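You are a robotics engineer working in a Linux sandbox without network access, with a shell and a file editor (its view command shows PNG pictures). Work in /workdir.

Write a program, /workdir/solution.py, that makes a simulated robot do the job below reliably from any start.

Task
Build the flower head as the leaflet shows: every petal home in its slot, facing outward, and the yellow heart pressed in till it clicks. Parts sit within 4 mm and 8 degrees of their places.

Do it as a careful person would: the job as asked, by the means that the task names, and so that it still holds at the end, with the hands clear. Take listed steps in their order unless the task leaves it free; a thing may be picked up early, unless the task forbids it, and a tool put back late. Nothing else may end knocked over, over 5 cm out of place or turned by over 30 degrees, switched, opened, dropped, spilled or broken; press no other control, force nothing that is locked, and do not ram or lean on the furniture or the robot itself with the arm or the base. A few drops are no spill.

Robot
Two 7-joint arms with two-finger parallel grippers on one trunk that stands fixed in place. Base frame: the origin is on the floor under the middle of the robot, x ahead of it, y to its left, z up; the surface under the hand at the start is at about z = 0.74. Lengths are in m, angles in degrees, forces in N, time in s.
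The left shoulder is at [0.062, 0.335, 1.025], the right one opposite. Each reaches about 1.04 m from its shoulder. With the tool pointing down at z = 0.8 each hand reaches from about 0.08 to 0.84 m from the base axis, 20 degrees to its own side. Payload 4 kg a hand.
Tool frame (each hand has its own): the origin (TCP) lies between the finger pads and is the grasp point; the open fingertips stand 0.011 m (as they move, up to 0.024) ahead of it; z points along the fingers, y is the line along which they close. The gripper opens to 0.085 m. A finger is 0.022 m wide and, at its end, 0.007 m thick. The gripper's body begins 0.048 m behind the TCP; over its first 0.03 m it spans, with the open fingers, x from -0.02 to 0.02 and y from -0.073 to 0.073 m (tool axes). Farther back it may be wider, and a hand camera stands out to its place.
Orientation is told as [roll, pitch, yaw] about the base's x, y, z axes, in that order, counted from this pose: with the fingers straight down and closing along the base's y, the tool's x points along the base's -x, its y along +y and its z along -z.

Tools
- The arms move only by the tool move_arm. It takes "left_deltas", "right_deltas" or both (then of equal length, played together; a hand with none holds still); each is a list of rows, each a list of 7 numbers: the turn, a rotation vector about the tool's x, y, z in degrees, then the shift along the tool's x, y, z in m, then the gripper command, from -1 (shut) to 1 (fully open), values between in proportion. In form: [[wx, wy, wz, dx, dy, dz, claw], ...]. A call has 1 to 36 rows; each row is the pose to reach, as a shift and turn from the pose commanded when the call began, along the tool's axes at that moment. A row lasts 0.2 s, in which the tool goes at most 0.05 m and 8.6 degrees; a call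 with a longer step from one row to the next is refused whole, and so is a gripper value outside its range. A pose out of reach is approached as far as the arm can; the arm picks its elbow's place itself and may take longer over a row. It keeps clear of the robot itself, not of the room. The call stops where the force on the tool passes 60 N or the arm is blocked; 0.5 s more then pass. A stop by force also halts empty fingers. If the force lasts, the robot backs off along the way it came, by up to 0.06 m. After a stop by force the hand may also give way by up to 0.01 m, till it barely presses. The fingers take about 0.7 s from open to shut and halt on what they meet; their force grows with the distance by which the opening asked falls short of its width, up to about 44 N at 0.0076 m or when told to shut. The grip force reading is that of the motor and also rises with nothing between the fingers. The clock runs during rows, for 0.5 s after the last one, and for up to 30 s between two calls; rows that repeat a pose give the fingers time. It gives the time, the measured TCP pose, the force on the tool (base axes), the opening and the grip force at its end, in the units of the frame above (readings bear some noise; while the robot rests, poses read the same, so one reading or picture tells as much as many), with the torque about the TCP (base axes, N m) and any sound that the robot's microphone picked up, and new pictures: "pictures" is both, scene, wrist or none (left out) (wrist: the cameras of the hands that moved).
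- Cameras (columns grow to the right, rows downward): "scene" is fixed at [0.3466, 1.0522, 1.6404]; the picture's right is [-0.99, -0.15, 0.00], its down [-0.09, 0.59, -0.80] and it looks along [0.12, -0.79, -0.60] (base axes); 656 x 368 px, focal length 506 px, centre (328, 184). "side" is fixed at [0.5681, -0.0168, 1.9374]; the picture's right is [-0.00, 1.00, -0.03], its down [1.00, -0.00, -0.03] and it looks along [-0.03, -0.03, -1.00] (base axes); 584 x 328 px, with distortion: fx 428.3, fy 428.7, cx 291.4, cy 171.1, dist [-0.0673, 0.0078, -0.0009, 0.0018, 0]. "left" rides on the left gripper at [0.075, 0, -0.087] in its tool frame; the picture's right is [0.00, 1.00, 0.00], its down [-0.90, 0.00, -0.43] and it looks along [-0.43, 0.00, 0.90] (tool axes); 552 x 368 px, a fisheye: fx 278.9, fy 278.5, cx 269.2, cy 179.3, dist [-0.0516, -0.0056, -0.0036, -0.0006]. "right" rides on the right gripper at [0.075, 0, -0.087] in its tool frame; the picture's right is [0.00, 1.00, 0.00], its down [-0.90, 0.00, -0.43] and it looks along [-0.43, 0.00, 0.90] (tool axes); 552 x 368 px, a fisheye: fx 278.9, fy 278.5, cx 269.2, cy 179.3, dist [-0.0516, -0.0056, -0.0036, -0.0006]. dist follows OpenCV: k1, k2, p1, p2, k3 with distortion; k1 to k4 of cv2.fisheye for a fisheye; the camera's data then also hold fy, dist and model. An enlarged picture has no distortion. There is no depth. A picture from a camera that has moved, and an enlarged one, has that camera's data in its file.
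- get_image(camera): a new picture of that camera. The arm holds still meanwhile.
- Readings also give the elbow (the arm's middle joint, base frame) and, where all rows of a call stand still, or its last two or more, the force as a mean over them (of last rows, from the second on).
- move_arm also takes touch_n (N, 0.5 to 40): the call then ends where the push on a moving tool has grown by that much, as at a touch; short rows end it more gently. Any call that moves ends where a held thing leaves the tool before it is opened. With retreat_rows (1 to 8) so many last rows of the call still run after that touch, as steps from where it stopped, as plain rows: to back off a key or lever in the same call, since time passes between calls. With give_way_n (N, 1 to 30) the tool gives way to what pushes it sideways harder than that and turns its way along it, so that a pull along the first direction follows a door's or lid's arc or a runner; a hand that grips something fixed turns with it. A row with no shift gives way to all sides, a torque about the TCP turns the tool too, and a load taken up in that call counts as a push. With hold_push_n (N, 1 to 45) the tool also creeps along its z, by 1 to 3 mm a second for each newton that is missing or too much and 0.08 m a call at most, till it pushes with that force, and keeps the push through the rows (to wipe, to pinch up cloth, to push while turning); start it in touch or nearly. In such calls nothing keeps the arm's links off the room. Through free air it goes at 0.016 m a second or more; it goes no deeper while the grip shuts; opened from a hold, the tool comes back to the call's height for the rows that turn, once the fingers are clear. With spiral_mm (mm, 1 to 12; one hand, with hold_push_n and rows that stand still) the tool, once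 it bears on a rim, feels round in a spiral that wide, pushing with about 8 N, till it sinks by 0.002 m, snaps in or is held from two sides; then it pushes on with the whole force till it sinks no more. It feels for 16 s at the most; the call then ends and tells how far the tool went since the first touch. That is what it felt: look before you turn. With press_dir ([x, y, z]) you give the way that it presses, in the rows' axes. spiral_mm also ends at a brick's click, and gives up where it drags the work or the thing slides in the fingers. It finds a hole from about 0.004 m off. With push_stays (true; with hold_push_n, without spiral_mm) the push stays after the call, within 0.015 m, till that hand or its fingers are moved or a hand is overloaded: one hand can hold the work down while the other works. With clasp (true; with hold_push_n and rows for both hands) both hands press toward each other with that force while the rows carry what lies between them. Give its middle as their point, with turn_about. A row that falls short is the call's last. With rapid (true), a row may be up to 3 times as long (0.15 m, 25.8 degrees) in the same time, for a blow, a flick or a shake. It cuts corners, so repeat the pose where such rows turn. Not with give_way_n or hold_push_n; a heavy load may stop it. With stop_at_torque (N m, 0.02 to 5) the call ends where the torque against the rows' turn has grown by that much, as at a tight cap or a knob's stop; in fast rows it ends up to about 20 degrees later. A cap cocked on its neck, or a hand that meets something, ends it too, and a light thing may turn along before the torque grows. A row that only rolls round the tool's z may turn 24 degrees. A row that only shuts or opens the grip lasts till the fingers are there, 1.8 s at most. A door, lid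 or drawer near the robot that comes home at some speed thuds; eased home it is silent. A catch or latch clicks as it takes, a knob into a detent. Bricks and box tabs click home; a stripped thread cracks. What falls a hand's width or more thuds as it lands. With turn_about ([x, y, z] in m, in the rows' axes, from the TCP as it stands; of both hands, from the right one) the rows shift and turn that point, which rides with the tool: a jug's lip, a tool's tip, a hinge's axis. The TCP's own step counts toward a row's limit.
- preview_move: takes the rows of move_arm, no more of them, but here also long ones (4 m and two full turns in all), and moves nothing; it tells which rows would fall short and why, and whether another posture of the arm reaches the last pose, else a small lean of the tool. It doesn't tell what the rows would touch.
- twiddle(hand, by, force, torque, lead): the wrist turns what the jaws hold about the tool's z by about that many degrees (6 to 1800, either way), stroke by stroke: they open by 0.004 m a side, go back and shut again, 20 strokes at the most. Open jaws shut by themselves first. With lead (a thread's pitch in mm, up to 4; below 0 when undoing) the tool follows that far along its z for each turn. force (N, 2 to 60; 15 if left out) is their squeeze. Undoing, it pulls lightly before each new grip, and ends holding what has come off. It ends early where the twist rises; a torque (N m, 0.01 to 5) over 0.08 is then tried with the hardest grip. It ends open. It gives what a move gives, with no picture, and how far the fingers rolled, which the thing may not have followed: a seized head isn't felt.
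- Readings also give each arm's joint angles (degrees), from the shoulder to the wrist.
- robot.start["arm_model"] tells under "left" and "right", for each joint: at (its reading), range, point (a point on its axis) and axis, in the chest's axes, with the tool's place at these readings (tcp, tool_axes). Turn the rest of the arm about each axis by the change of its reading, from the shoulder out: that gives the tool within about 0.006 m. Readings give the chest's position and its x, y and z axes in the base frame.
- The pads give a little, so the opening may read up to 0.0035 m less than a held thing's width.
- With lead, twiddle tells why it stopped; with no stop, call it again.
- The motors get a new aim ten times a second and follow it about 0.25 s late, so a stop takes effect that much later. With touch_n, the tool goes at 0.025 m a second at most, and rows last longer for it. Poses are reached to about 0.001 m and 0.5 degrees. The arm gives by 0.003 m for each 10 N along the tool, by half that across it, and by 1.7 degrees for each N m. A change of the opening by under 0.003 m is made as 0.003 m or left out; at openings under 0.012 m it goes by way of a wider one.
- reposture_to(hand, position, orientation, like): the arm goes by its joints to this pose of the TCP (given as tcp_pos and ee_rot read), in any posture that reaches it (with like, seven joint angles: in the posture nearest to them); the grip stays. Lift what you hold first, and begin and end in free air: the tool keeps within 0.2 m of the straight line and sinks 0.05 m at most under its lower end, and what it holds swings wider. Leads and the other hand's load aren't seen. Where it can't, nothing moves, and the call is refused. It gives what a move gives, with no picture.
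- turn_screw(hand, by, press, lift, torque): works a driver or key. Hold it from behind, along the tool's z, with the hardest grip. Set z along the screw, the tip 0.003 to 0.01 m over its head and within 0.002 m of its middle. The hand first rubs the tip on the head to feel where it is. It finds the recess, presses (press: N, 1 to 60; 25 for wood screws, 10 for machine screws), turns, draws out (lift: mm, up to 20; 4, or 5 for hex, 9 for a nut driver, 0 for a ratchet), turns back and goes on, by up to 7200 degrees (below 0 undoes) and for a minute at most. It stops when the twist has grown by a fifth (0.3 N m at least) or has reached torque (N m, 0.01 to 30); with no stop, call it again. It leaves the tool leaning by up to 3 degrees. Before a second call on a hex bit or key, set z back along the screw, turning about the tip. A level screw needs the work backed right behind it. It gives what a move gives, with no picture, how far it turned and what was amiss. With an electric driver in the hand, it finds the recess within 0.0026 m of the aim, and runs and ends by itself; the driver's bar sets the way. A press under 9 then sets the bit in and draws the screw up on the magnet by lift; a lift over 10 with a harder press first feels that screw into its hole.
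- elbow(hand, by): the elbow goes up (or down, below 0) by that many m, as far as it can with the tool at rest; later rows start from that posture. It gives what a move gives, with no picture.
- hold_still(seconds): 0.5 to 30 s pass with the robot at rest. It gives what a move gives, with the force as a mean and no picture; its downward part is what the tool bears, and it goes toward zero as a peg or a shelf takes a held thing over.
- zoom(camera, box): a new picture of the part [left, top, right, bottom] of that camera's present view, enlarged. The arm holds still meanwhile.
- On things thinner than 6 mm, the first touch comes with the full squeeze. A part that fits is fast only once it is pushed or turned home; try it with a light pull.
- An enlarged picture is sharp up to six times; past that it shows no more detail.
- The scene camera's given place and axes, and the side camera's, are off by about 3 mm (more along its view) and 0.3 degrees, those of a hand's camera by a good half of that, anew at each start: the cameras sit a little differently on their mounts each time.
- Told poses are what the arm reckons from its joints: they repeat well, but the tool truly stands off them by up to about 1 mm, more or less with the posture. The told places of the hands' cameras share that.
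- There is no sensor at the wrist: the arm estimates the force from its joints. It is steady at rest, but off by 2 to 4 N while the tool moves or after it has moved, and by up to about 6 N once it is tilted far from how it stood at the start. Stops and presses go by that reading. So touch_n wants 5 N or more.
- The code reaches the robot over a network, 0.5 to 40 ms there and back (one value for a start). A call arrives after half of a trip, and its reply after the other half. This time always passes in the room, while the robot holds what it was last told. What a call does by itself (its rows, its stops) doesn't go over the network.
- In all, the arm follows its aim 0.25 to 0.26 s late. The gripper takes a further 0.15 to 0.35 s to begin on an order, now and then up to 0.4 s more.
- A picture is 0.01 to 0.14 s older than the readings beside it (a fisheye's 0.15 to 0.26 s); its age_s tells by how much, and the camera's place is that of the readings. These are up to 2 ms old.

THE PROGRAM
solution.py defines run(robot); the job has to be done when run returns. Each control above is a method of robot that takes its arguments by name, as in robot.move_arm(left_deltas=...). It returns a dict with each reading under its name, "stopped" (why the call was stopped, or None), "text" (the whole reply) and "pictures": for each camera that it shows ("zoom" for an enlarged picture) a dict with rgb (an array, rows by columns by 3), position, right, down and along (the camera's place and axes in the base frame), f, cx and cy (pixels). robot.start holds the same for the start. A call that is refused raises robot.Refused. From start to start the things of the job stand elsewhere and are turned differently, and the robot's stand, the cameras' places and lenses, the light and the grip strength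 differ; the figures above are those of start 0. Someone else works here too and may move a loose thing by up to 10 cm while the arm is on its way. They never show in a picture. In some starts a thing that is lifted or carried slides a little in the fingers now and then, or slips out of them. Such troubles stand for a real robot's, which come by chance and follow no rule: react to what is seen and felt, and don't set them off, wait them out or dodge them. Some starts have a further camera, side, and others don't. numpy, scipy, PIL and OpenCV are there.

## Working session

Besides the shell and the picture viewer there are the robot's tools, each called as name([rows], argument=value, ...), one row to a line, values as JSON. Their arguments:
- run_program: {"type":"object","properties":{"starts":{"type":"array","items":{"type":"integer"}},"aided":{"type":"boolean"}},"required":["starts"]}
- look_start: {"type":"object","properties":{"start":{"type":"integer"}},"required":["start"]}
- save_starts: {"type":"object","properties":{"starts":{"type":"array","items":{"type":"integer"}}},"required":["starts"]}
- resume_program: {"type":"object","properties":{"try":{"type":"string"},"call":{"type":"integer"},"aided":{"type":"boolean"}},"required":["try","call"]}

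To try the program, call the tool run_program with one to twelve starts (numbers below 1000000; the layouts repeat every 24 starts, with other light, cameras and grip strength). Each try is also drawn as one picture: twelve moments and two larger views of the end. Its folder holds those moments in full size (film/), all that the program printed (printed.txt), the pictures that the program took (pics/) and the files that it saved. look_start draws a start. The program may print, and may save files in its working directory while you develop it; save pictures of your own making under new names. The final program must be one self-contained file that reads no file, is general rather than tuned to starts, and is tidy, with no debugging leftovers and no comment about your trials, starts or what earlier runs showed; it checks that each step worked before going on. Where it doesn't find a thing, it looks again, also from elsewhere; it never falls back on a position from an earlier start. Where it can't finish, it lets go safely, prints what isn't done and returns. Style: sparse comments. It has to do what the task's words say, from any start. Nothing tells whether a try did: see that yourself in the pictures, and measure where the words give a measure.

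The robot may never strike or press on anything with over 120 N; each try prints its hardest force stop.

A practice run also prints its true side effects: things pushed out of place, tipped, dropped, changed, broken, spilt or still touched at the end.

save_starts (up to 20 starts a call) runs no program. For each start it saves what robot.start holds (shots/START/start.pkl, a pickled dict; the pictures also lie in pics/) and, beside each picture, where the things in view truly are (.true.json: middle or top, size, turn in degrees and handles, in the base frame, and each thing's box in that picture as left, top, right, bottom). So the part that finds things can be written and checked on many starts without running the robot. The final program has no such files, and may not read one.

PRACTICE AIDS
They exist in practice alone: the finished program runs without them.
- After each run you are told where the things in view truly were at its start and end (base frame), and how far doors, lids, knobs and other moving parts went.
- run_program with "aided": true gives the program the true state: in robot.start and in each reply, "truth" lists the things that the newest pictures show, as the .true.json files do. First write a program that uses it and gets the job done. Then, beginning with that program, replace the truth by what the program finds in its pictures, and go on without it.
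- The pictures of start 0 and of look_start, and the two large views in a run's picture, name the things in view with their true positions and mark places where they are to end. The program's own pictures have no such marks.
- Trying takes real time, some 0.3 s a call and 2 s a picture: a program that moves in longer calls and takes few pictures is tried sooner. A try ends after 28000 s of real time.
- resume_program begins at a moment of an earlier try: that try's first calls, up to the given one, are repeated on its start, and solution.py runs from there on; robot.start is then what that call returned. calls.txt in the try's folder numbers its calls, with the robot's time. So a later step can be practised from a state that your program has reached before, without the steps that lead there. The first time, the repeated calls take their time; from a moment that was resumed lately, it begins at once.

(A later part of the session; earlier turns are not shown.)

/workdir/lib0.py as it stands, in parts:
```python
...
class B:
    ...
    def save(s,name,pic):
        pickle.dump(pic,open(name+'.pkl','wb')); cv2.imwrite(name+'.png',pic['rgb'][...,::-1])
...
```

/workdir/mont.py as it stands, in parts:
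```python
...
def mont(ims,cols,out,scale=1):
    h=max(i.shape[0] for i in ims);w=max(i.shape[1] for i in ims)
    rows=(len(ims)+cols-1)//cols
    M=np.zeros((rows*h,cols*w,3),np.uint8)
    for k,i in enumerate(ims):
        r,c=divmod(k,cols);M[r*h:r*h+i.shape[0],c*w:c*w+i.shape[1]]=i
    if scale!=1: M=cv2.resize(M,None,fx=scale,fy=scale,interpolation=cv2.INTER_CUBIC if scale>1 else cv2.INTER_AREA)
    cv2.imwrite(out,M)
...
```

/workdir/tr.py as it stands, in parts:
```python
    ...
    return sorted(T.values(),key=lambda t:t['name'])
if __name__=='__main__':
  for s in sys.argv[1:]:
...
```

View /workdir/v/a.png

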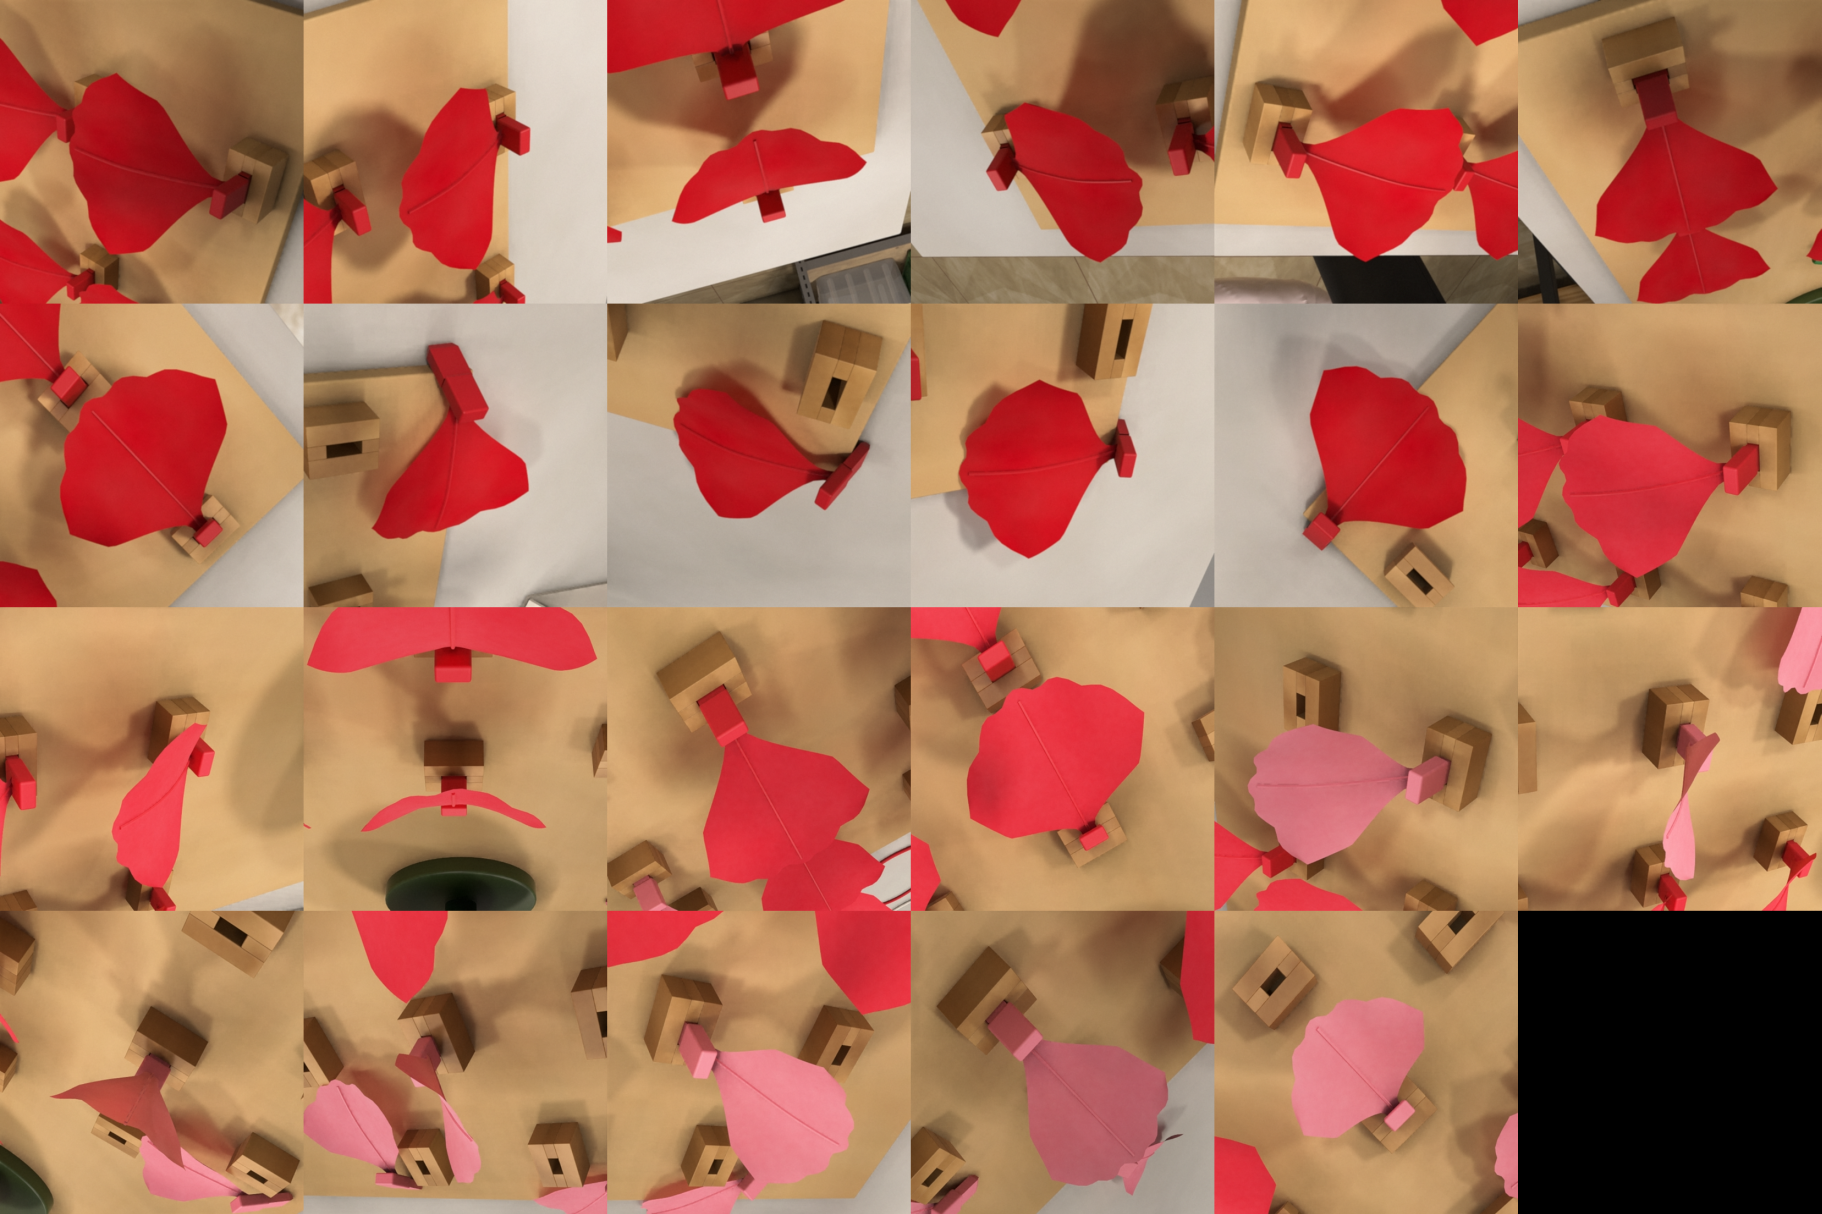

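View /workdir/v/b.png

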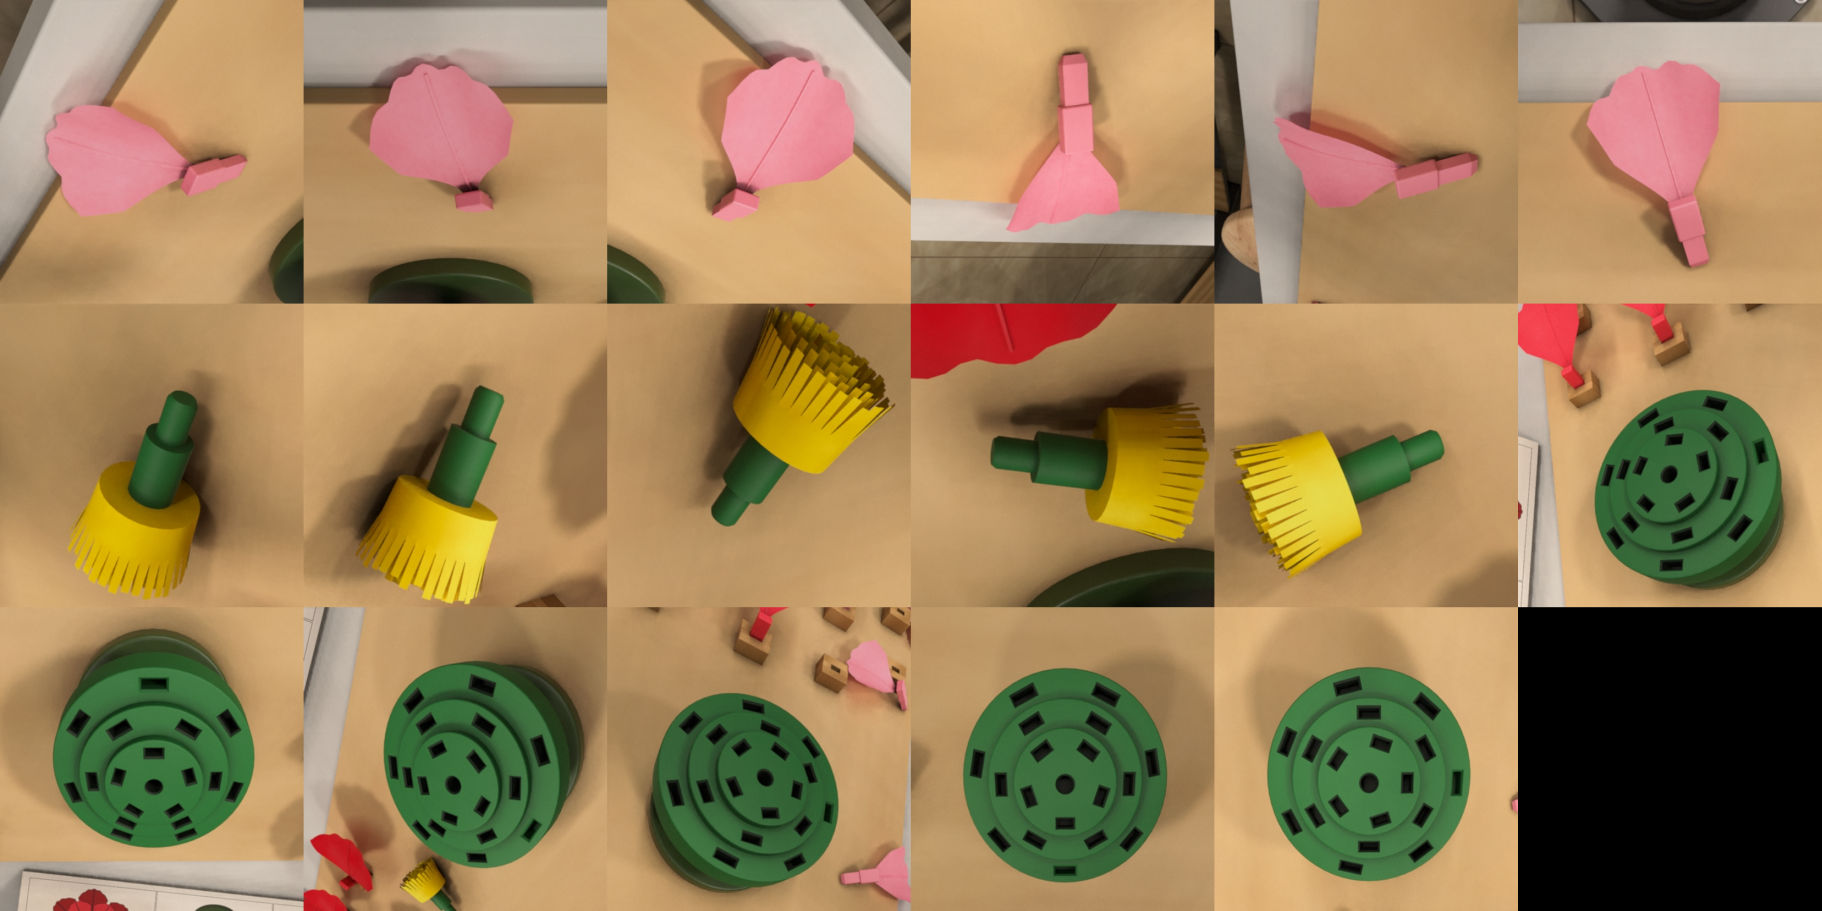

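```bash
cd /workdir; cat > vis0.py <<'E'
import numpy as np,cv2,pickle,glob
from scipy.spatial.transform import Rotation as Rot
from scipy.optimize import least_squares
from scipy.ndimage import map_coordinates,gaussian_filter1d
np.set_printoptions(precision=3,suppress=True,linewidth=170)
def rv(w): return cv2.Rodrigues(np.asarray(w,float))[0]
class V:
    def __init__(s,f):
        p=pickle.load(open(f,'rb'));s.name=f.split('/')[-1][:-4];s.p=p
        s.rgb=p['rgb'];s.C0=np.array(p['position']);A=np.c_[p['right'],p['down'],p['along']]
        u,_,vt=np.linalg.svd(A);s.A0=u@vt;s.f=p['f'];s.c=np.array([p['cx'],p['cy']])-0.5;s.hand=p.get('hand');s.set(np.zeros(6))
    def set(s,e):
        s.C=s.C0+s.A0@e[:3];s.A=s.A0@rv(e[3:])
    def proj(s,X):
        d=(X-s.C)@s.A;return d[...,:2]/d[...,2:]*s.f+s.c
    def ray(s,u):
        d=np.c_[(np.atleast_2d(u)-s.c)/s.f,np.ones(len(np.atleast_2d(u)))]@s.A.T;return d/np.linalg.norm(d,axis=1)[:,None]
    def plane(s,u,z):
        d=s.ray(u);return s.C+d*((z-s.C[2])/d[:,2])[:,None]
def find_edges(S,u,n,rng,thr):
    """S falls along n at the edge; returns offset,contrast"""
    t=np.arange(-rng-3,rng+3.01,0.5)
    P=u[:,None]+t[None,:,None]*n[:,None]
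    v=cv2.remap(S,P[...,0].astype(np.float32),P[...,1].astype(np.float32),cv2.INTER_LINEAR,borderMode=cv2.BORDER_REPLICATE)
    g=-gaussian_filter1d(v,2,axis=1,order=1)*2
    w=np.exp(-0.5*(t/(rng+1))**2);w[:6]=0;w[-6:]=0
    pk=np.zeros_like(g);pk[:,1:-1]=(g[:,1:-1]>=g[:,2:])&(g[:,1:-1]>g[:,:-2])
    k=np.clip((g*w*pk).argmax(1),1,len(t)-2);i=np.arange(len(u))
    a,b,c=g[i,k-1],g[i,k],g[i,k+1]
    o=t[k]+0.5*np.clip(0.5*(a-c)/np.minimum(a-2*b+c,-1e-9),-1,1)
    ok=(b>thr)&(pk[i,k]>0)&(u>3).all(1)&(u<np.array(S.shape[::-1])-4).all(1)
    return o,ok
E
cat > fithub.py <<'E'
from vis0 import *
vs=[V(f) for f in sorted(glob.glob('runs/004_start0/hub*.pkl'))]
for v in vs:
    im=v.rgb.astype(np.float32);v.S=im[...,1]-0.5*im[...,0]-0.5*im[...,2]
v=[v for v in vs if v.name=='hubL_r180'][0]
m=(v.rgb[...,1]<60).astype(np.uint8);n,l,st,ce=cv2.connectedComponentsWithStats(m)
for i in range(1,n):
    if st[i,4]>200:
        P=v.plane(ce[i],0.83)[0]-[0.575,-0.05,0];print(round(np.hypot(*P[:2])*1000,1),round(np.degrees(np.arctan2(P[1],P[0])),1),end='; ')
print()
def model(x):
    # x: cx,cy,yaw, 3*(r,z,w,t,phase), holer
    X=[];N=[];T=[]
    for k,nn in enumerate((7,6,5)):
        r,z,w,t,ph=x[3+5*k:8+5*k]
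        for j in range(nn):
            a=x[2]+(ph if k else 0)+2*np.pi*j/nn;er=np.array([np.cos(a),np.sin(a),0]);et=np.array([-np.sin(a),np.cos(a),0]);c=er*r+[x[0],x[1],z]
            for s in (-1,1):
                for q in np.linspace(-.8,.8,6): X.append(c+s*er*t/2+q*et*w/2);N.append(-s*er);T.append(et)
                for q in np.linspace(-.6,.6,3): X.append(c+s*et*w/2+q*er*t/2);N.append(-s*et);T.append(er)
    for a in np.linspace(0,2*np.pi,24,endpoint=False):
        er=np.array([np.cos(a),np.sin(a),0]);X.append(er*x[18]+[x[0],x[1],x[14]]);N.append(-er);T.append([-er[1],er[0],0])
    return np.array(X),np.array(N),np.array(T)
x=np.r_[0.575,-0.05,np.pi,0.057,0.824,0.018,0.009,0,0.041,0.830,0.016,0.009,np.pi/6,0.024,0.836,0.013,0.009,0,0.006,np.zeros(12),np.zeros(6*len(vs))]
def setc(x,pv):
    for i,v in enumerate(vs): v.set(x[19:25]*(v.hand=='left')+x[25:31]*(v.hand=='right')+pv*x[31+6*i:37+6*i])
for it,(rng,pv) in enumerate([(12,0),(8,0),(5,0),(3,0),(2,0),(2,1),(2,1)]):
    setc(x,pv);X,N,T=model(x);M=[]
    for v in vs:
        u=v.proj(X);t=v.proj(X+T*1e-4)-u;n=np.c_[t[:,1],-t[:,0]];n/=np.linalg.norm(n,axis=1)[:,None]
        n*=np.sign(((v.proj(X+N*1e-4)-u)*n).sum(1))[:,None]
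        o,ok=find_edges(v.S,u,n,rng,5);M.append((ok,(u+o[:,None]*n)[ok],n[ok]))
    def res(x):
        setc(x,pv);X=model(x)[0]
        return np.concatenate([((v.proj(X[ok])-e)*n).sum(1) for v,(ok,e,n) in zip(vs,M)]+[x[19:31]/np.tile([.002]*3+[.003]*3,2),x[31:]/np.tile([.0004]*3+[.001]*3,len(vs))*1.0,[x[7]]])
    r=least_squares(res,x if pv else x,loss='soft_l1',f_scale=0.5,x_scale=1e-3,max_nfev=8) if pv else least_squares(lambda y:res(np.r_[y,x[31:]]),x[:31],loss='soft_l1',f_scale=0.5,x_scale=1e-3,max_nfev=10)
    x[:len(r.x)]=r.x;print(it,np.median(np.abs(r.fun)),len(r.fun))
    if it in(4,6):
        print(x[:3]*[1000,1000,57.3]);print(x[3:18].reshape(3,5)*[1000,1000,1000,1000,57.296],x[18]*1000);print(x[19:31].reshape(2,6)*[1000,1000,1000,57.3,57.3,57.3])
for i,v in enumerate(vs): print(v.name,x[31+6*i:37+6*i]*[1000,1000,1000,57.3,57.3,57.3])
np.save('cal0.npy',x[19:31].reshape(2,6))
E
time python3 fithub.py
```

```text
55.6 24.7; 56.7 -27.0; 41.2 -31.8; 40.0 28.6; 23.5 34.0; 25.1 -38.9; 57.6 -77.8; 55.2 77.3; 39.7 90.6; 42.2 -90.5; 1.4 -106.6; 26.0 -107.9; 23.5 109.9; 25.1 -177.0; 57.8 -128.0; 55.9 129.7; 40.7 151.9; 42.0 -148.7; 57.2 -178.9; 
0 0.5434956723503056 4466
1 0.557420136610075 4901
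2 0.5492832843865191 4899
3 0.5267840647400591 4835
4 0.49620869222598346 4655
[574.19  -50.064 179.833]
[[ 58.235 824.189  16.676   7.559   0.   ]
 [ 41.157 830.236  14.695   7.617  29.999]
 [ 24.057 836.383  12.672   7.654   0.012]] 6.100888420239015
[[-0.509  0.175 -1.255 -0.26  -0.32   0.17 ]
 [ 0.371  2.671 -0.679  0.544  0.042  0.147]]
5 0.16167564731008807 4597
6 0.09412647392231877 4757
[574.222 -50.131 180.02 ]
[[ 57.512 824.46   16.458   7.501   0.   ]
 [ 40.659 830.373  14.487   7.522  30.   ]
 [ 23.796 836.351  12.502   7.537  -0.004]] 6.01704863388115
[[-1.313  0.383  1.964 -0.003 -0.057  0.032]
 [ 0.516 -0.262  1.393  0.053  0.073 -0.061]]
hubL_120 [-0.512 -0.025 -0.063  0.003 -0.101  0.037]
hubL_180 [ 0.166  0.508  0.134 -0.095  0.054 -0.009]
hubL_240 [-0.162  0.137  0.394 -0.026  0.    -0.059]
hubL_60 [ 0.062 -0.349  0.032  0.04  -0.018  0.052]
hubL_r180 [ 0.212 -0.464 -0.196  0.024  0.018  0.003]
hubL_r90 [-0.094  0.098 -0.148 -0.005 -0.011 -0.008]
hubR_120 [-0.307  0.198 -0.124  0.046 -0.001  0.022]
hubR_180 [ 0.09  -0.446 -0.154 -0.009  0.013 -0.009]
hubR_240 [-0.078 -0.369 -0.058  0.007  0.002 -0.024]
hubR_300 [ 0.55  -0.071  0.083  0.038  0.005  0.005]
hubR_r0 [-0.006  0.098 -0.068 -0.008 -0.005  0.001]
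hubR_r180 [ 0.074  0.178  0.198  0.002  0.01  -0.003]
hubR_r270 [-0.028  0.154  0.009 -0.008 -0.001  0.022]
hubR_r90 [-0.05  -0.031  0.228  0.01  -0.012 -0.006]
real	0m7.428s
user	0m11.320s
sys	0m0.136s
```

```bash
cd /workdir; cat > tri.py <<'E'
from vis0 import *
import matplotlib
E
python3 -c "import matplotlib; print(matplotlib.__version__)"; cat > tri.py <<'E'
from vis0 import *
from scipy.ndimage import distance_transform_edt as edt
cal=np.load('cal0.npy')
def load(nm):
    vs=[V(f) for f in sorted(glob.glob(f'runs/004_start0/{nm}_*.pkl'))]
    for v in vs:
        v.e0=cal[int(v.hand=='right')];v.set(v.e0)
        im=cv2.GaussianBlur(v.rgb.astype(np.float32),(0,0),0.7);v.S=0.5*im[...,0]+0.5*im[...,2]-im[...,1]
        v.m=v.S/(im.mean(2)+20)>(0.12 if nm[0]=='s' else 0.35);v.D=edt(~v.m)-edt(v.m)
    return vs
if __name__=='__main__':
  ims=[]
  for nm,z0 in (('big',0.79),('med',0.795),('sm',0.8)):
    vs=load(nm);top=[v for v in vs if v.name.endswith('top')][0]
    cs,_=cv2.findContours(top.m.astype(np.uint8),cv2.RETR_EXTERNAL,cv2.CHAIN_APPROX_NONE)
    c=[c for c in cs if cv2.pointPolygonTest(c,(276,276),False)>0][0][::5,0].astype(float)
    zs=np.arange(0.76,0.84,0.0002);X=np.stack([top.plane(c,z) for z in zs],1);cost=0
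    for v in vs:
        if v is top: continue
        u=v.proj(X);d=map_coordinates(v.D,[u[...,1],u[...,0]],order=1,mode='nearest');cost=cost+np.where(d>0,np.minimum(d,12),np.minimum(-d,5))
    P=X[np.arange(len(c)),cost.argmin(1)];np.save(nm+'_tri.npy',P)
    Q=(P-[{'big':.441,'med':.58,'sm':.493}[nm],{'big':.33,'med':-.261,'sm':-.343}[nm],0.749])*1000
    im=np.full((600,1300,3),255,np.uint8)
    for k in range(-6,7):
        for ox in (325,975):
            cv2.line(im,(ox+k*50,0),(ox+k*50,600),(220,220,220) if k else (0,0,0))
        cv2.line(im,(0,300+k*50),(1300,300+k*50),(220,220,220))
    for q in Q:
        cv2.circle(im,(int(325-q[1]*5),int(300+q[0]*5)),2,(0,0,255),-1);cv2.circle(im,(int(975-q[1]*5),int(550-q[2]*5)),2,(255,0,0) if q[0]>0 else (0,160,0),-1)
    ims.append(im)
  cv2.imwrite('v/a.png',cv2.resize(np.vstack(ims),None,fx=.7,fy=.7,interpolation=cv2.INTER_AREA))
E
python3 tri.py
```

```text
Traceback (most recent call last):
  File "<string>", line 1, in <module>
    import matplotlib; print(matplotlib.__version__)
    ^^^^^^^^^^^^^^^^^
ModuleNotFoundError: No module named 'matplotlib'
```

View /workdir/v/a.png

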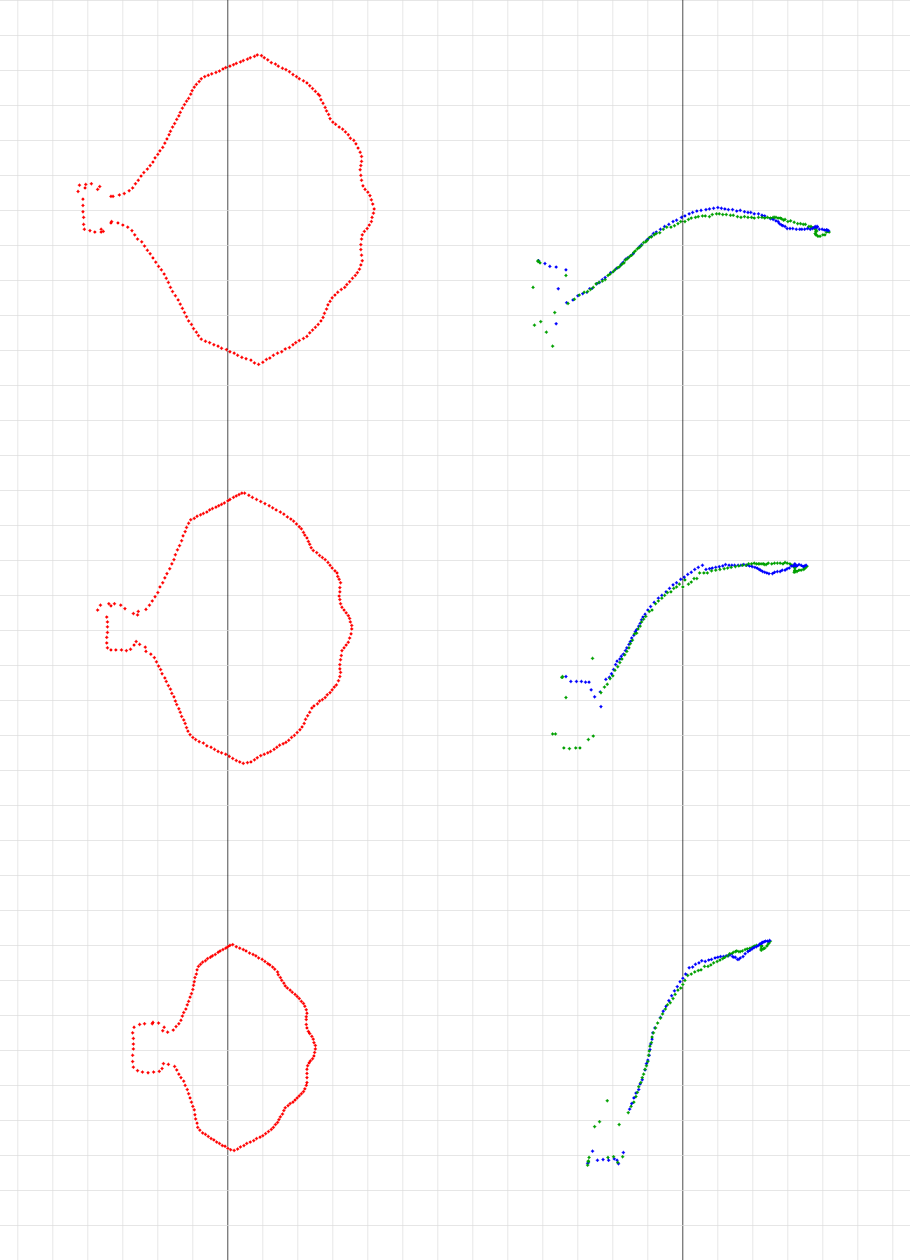

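```bash
cd /workdir; cat > fitpet.py <<'E'
from tri import *
import sys,json
def solid(levels):
    """levels: (z,hx,hy). returns quads, edge samples (X,T,N1,N2)"""
    R=[np.array([[hx,hy,z],[-hx,hy,z],[-hx,-hy,z],[hx,-hy,z]]) for z,hx,hy in levels]
    return np.concatenate(R)
def solid_edges(Vv):
    n=len(Vv)//4;E=[];F=[];c=Vv.mean(0)
    def nrm(a,b,d):
        v=np.cross(Vv[b]-Vv[a],Vv[d]-Vv[a]);v/=np.linalg.norm(v);return v*np.sign(v@(Vv[a]-c))
    side=[[nrm(4*l+i,4*l+(i+1)%4,4*l+4+i) for i in range(4)] for l in range(n-1)]
    for l in range(n):
        for i in range(4):
            E.append((4*l+i,4*l+(i+1)%4,side[l-1][i] if l else np.array([0,0,-1.]),side[l][i] if l<n-1 else np.array([0,0,1.])))
            if l<n-1: E.append((4*l+i,4*l+4+i,side[l][i],side[l][i-1]))
    return E
def build(d,B):
    tb,wb,hb,tt,wt,lt,tl,tx,ty=d
    return np.concatenate([solid([(0,tb/2,wb/2),(hb,tb/2,wb/2)]),solid([(-lt,tt/2-tx,wt/2-ty),(-lt+tl,tt/2,wt/2),(0,tt/2,wt/2)]),B])
def samples(Vv,nB):
    I=[];N1=[];N2=[]
    for off,n in ((0,8),(8,12)):
        for a,b,n1,n2 in solid_edges(Vv[off:off+n]):
            L=np.linalg.norm(Vv[off+a]-Vv[off+b]);k=max(1,int(L/0.8))
            for t in (np.arange(k)+.5)/k:
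                if L<3 or 0.6<t*L<L-.6: I.append((off+a,off+b,t));N1.append(n1);N2.append(n2)
    for i in range(nB-1):
        for t in (.17,.5,.83): I.append((20+i,21+i,t));N1.append([0,0,0]);N2.append([0,0,0])
    I=np.array(I);return I[:,0].astype(int),I[:,1].astype(int),I[:,2:],np.array(N1),np.array(N2)
def mask(v,W,ctr):
    m=np.zeros(v.S.shape,np.uint8);u=np.round(v.proj(W)*16).astype(np.int32);uc=np.round(v.proj(ctr)*16).astype(np.int32)
    for s in (u[:8],u[8:20]): cv2.fillConvexPoly(m,cv2.convexHull(s),1,shift=4)
    b=u[20:]
    for i in range(len(b)): cv2.fillConvexPoly(m,np.array([b[i-1],b[i],uc]),1,shift=4)
    return m
def run(nm,insts,d0,root):
    P=(np.load(nm+'_tri.npy')-insts[0][1][:3])@rv(insts[0][1][3:])*1000
    k=np.where(P[:,0]>7.5)[0];brk=np.argmax(np.diff(np.r_[k,k[0]+len(P)]))+1;P=P[np.roll(k,-brk)]
    from scipy.ndimage import median_filter
    P[:,2]=gaussian_filter1d(median_filter(P[:,2],5,mode='nearest'),1,mode='nearest')
    ap=cv2.approxPolyDP(P[:,:2].astype(np.float32)[:,None],0.6,False)[:,0];idx=[int(np.argmin(np.linalg.norm(P[:,:2]-a,axis=1))) for a in ap]
    s=np.r_[0,np.cumsum(np.linalg.norm(np.diff(P,axis=0),axis=1))];ss=[]
    for a,b in zip(idx[:-1],idx[1:]):
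        n=int(np.ceil((s[b]-s[a])/(4.0 if P[a,0]>.55*P[:,0].max() else 6)));ss+=list(np.linspace(s[a],s[b],n+1)[:-1])
    ss.append(s[-1]);B=np.stack([np.interp(ss,s,P[:,i]) for i in range(3)],1);nB=len(B);B0=B.copy()
    tan=np.gradient(B0,axis=0);tan/=np.linalg.norm(tan,axis=1)[:,None]
    vs=[]
    for i,(n_,p) in enumerate(insts):
        for v in load(n_): v.i=i;vs.append(v)
    x=np.r_[d0,np.concatenate([np.array(p)*1000 for _,p in insts]),np.zeros(6*len(vs)),B.ravel()];o1=9+6*len(insts);o2=o1+6*len(vs)
    def state(x):
        Vv=build(x[:9],x[o2:].reshape(-1,3))
        for j,v in enumerate(vs): v.set(v.e0+x[o1+6*j:o1+6*j+6]/1000)
        return Vv,[Vv/1000@rv(x[12+6*i:15+6*i]/1000).T+x[9+6*i:12+6*i]/1000 for i in range(len(insts))]
    for it,rng in enumerate([20,16,12,10,8,6,5,4,3,3,2,2]):
        Vv,Ws=state(x);a,b,t,N1,N2=samples(Vv,nB);M=[]
        for v in vs:
            W=Ws[v.i];R=rv(x[12+6*v.i:15+6*v.i]/1000);ctr=W[20:].mean(0)+R@root/1000;X=W[a]*(1-t)+W[b]*t;u=v.proj(X);tt=v.proj(W[b])-v.proj(W[a]);n=np.c_[tt[:,1],-tt[:,0]];n/=np.linalg.norm(n,axis=1)[:,None]+1e-9
            m=mask(v,W,ctr);at=lambda q:m[np.clip(np.round(q[:,1]).astype(int),0,551),np.clip(np.round(q[:,0]).astype(int),0,551)].astype(int)
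            sg=at(u-3*n)-at(u+3*n);n*=sg[:,None];e=(v.C-X)@R
            sil=((N1*e).sum(1)*(N2*e).sum(1)<=0)&(sg!=0)&(at(u+6*n)==0)
            o,ok=find_edges(v.S,u,n,rng,3);ok&=sil
            M.append((ok,(u+o[:,None]*n)[ok],n[ok]))
        free=np.ones(len(x),bool)
        if it<3: free[o2:]=False;free[:9]=False;free[9:15]=it>0
        def res(y):
            z=x.copy();z[free]=y;Vv,Ws=state(z);out=[]
            for v,(ok,e,n) in zip(vs,M):
                W=Ws[v.i];out.append(((v.proj(W[a[ok]]*(1-t[ok])+W[b[ok]]*t[ok])-e)*n).sum(1))
            dB=Vv[20:]-B0;dd=np.diff(dB,axis=0)
            return np.concatenate(out+[z[o1:o2]/np.tile([.4]*3+[1.]*3,len(vs))*.7,(z[:9]-d0)*.3,(dd*tan[1:]).sum(1)*.5,dd.ravel()*.25,dB.ravel()*.01])
        y=x[free].copy();sc=max(0.5,rng/4)
        for _ in range(3):
            r=res(y);J=np.stack([(res(y+1e-3*e)-r)/1e-3 for e in np.eye(len(y))],1);nE=sum(m[0].sum() for m in M)
            w=np.ones(len(r));w[:nE]=1/(1+(r[:nE]/sc)**2);y-=np.linalg.solve(J.T@(J*w[:,None])+1e-4*np.eye(len(y)),J.T@(w*r))
        x[free]=y
    print(nm,nB,nE,'med res',np.median(np.abs(res(y)[:nE])),'dims',x[:9]);Vv,Ws=state(x);print(' bbox',Vv.min(0),Vv.max(0),np.ptp(Vv,axis=0))
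    for i in range(len(insts)): print(' pose',x[9+6*i:12+6*i],Rot.from_rotvec(x[12+6*i:15+6*i]/1000).as_euler('ZYX',degrees=True))
    ims=[]
    for v in vs:
        im=cv2.resize(v.rgb[...,::-1],None,fx=1,fy=1);W=Ws[v.i];u=np.round(v.proj(W)*16).astype(np.int32)
        cv2.polylines(im,[u[20:]],False,(255,255,0),1,cv2.LINE_AA,4)
        for off,n in ((0,8),(8,12)):
            for p,q,_,_ in solid_edges(Vv[off:off+n]): cv2.line(im,tuple(map(int,u[off+p])),tuple(map(int,u[off+q])),(255,0,0),1,cv2.LINE_AA,4)
        ims.append(im)
    from mont import mont
    mont(ims,4,f'v/fit_{nm}.png',0.8)
    pickle.dump(dict(d=x[:9],B=Vv[20:],x=x),open(f'model_{nm}.pkl','wb'))
def pose(p,yaw,pitch,roll=0): return np.r_[p,Rot.from_euler('ZYX',[yaw,pitch,roll],degrees=True).as_rotvec()]
def from_centre(c,yaw,pitch,half):
    R=Rot.from_euler('ZYX',[yaw,pitch,0],degrees=True);return np.r_[np.array(c)-R.apply(np.array(half)/1000),R.as_rotvec()]
if __name__=='__main__':
    nm=sys.argv[1]
    if nm=='big': run('big',[('big',pose([0.4405,0.369,0.763],-90,3)),('bigl',from_centre([0.7225,0.351,0.749],-87,25,[39,0,13]))],np.array([6,14,20,4,13,14,2,1,1.]),np.array([0,0,-6.]))
    if nm=='med': run('med',[('med',pose([0.5795,-0.228,0.763],-90,3))],np.array([6,12.5,20,4,11,14,2,1,1.]),np.array([3,0,-4.]))
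    if nm=='sm': run('sm',[('sm',pose([0.4925,-0.320,0.763],-90,3)),('sml',from_centre([0.4035,-0.045,0.749],-163,65,[21.5,0,27.5]))],np.array([6,11,20,4,9,14,2,1,1.]),np.array([4,0,-2.]))
E
export OMP_NUM_THREADS=1 OPENBLAS_NUM_THREADS=1; time (python3 fitpet.py big & python3 fitpet.py sm; python3 fitpet.py med; wait)
```

```text
sm 44 2520 med res 0.1058135895315816 dims [ 6.03  12.753 18.164  5.066 10.083 17.511  3.083  1.164  1.26 ]
 bbox [ -3.015 -29.765 -17.511] [44.73  29.633 64.829] [47.745 59.398 82.34 ]
 pose [ 492.508 -320.597  767.215] [-89.7     2.722  -0.009]
 pose [432.321 -35.846 757.458] [-162.142   64.97     0.609]
big 65 2870 med res 0.1218262891191648 dims [ 6.04  12.512 19.807  4.92  13.768 15.796  3.077  1.207  1.512]
 bbox [ -3.02  -44.567 -15.796] [79.415 44.148 37.074] [82.435 88.715 52.869]
 pose [440.781 369.085 765.08 ] [-89.604   2.526   0.135]
 pose [719.756 389.584 754.547] [-86.883  25.18    0.242]
med 57 1053 med res 0.11261647830757965 dims [ 5.832 12.671 20.198  3.835  5.82  14.806  1.194  1.     1.   ]
 bbox [ -2.916 -39.3   -14.806] [65.132 38.77  55.887] [68.048 78.071 70.692]
 pose [ 579.424 -228.564  765.369] [-89.604   3.21   -0.053]
real	0m7.853s
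user	0m13.233s
sys	0m0.414s
```

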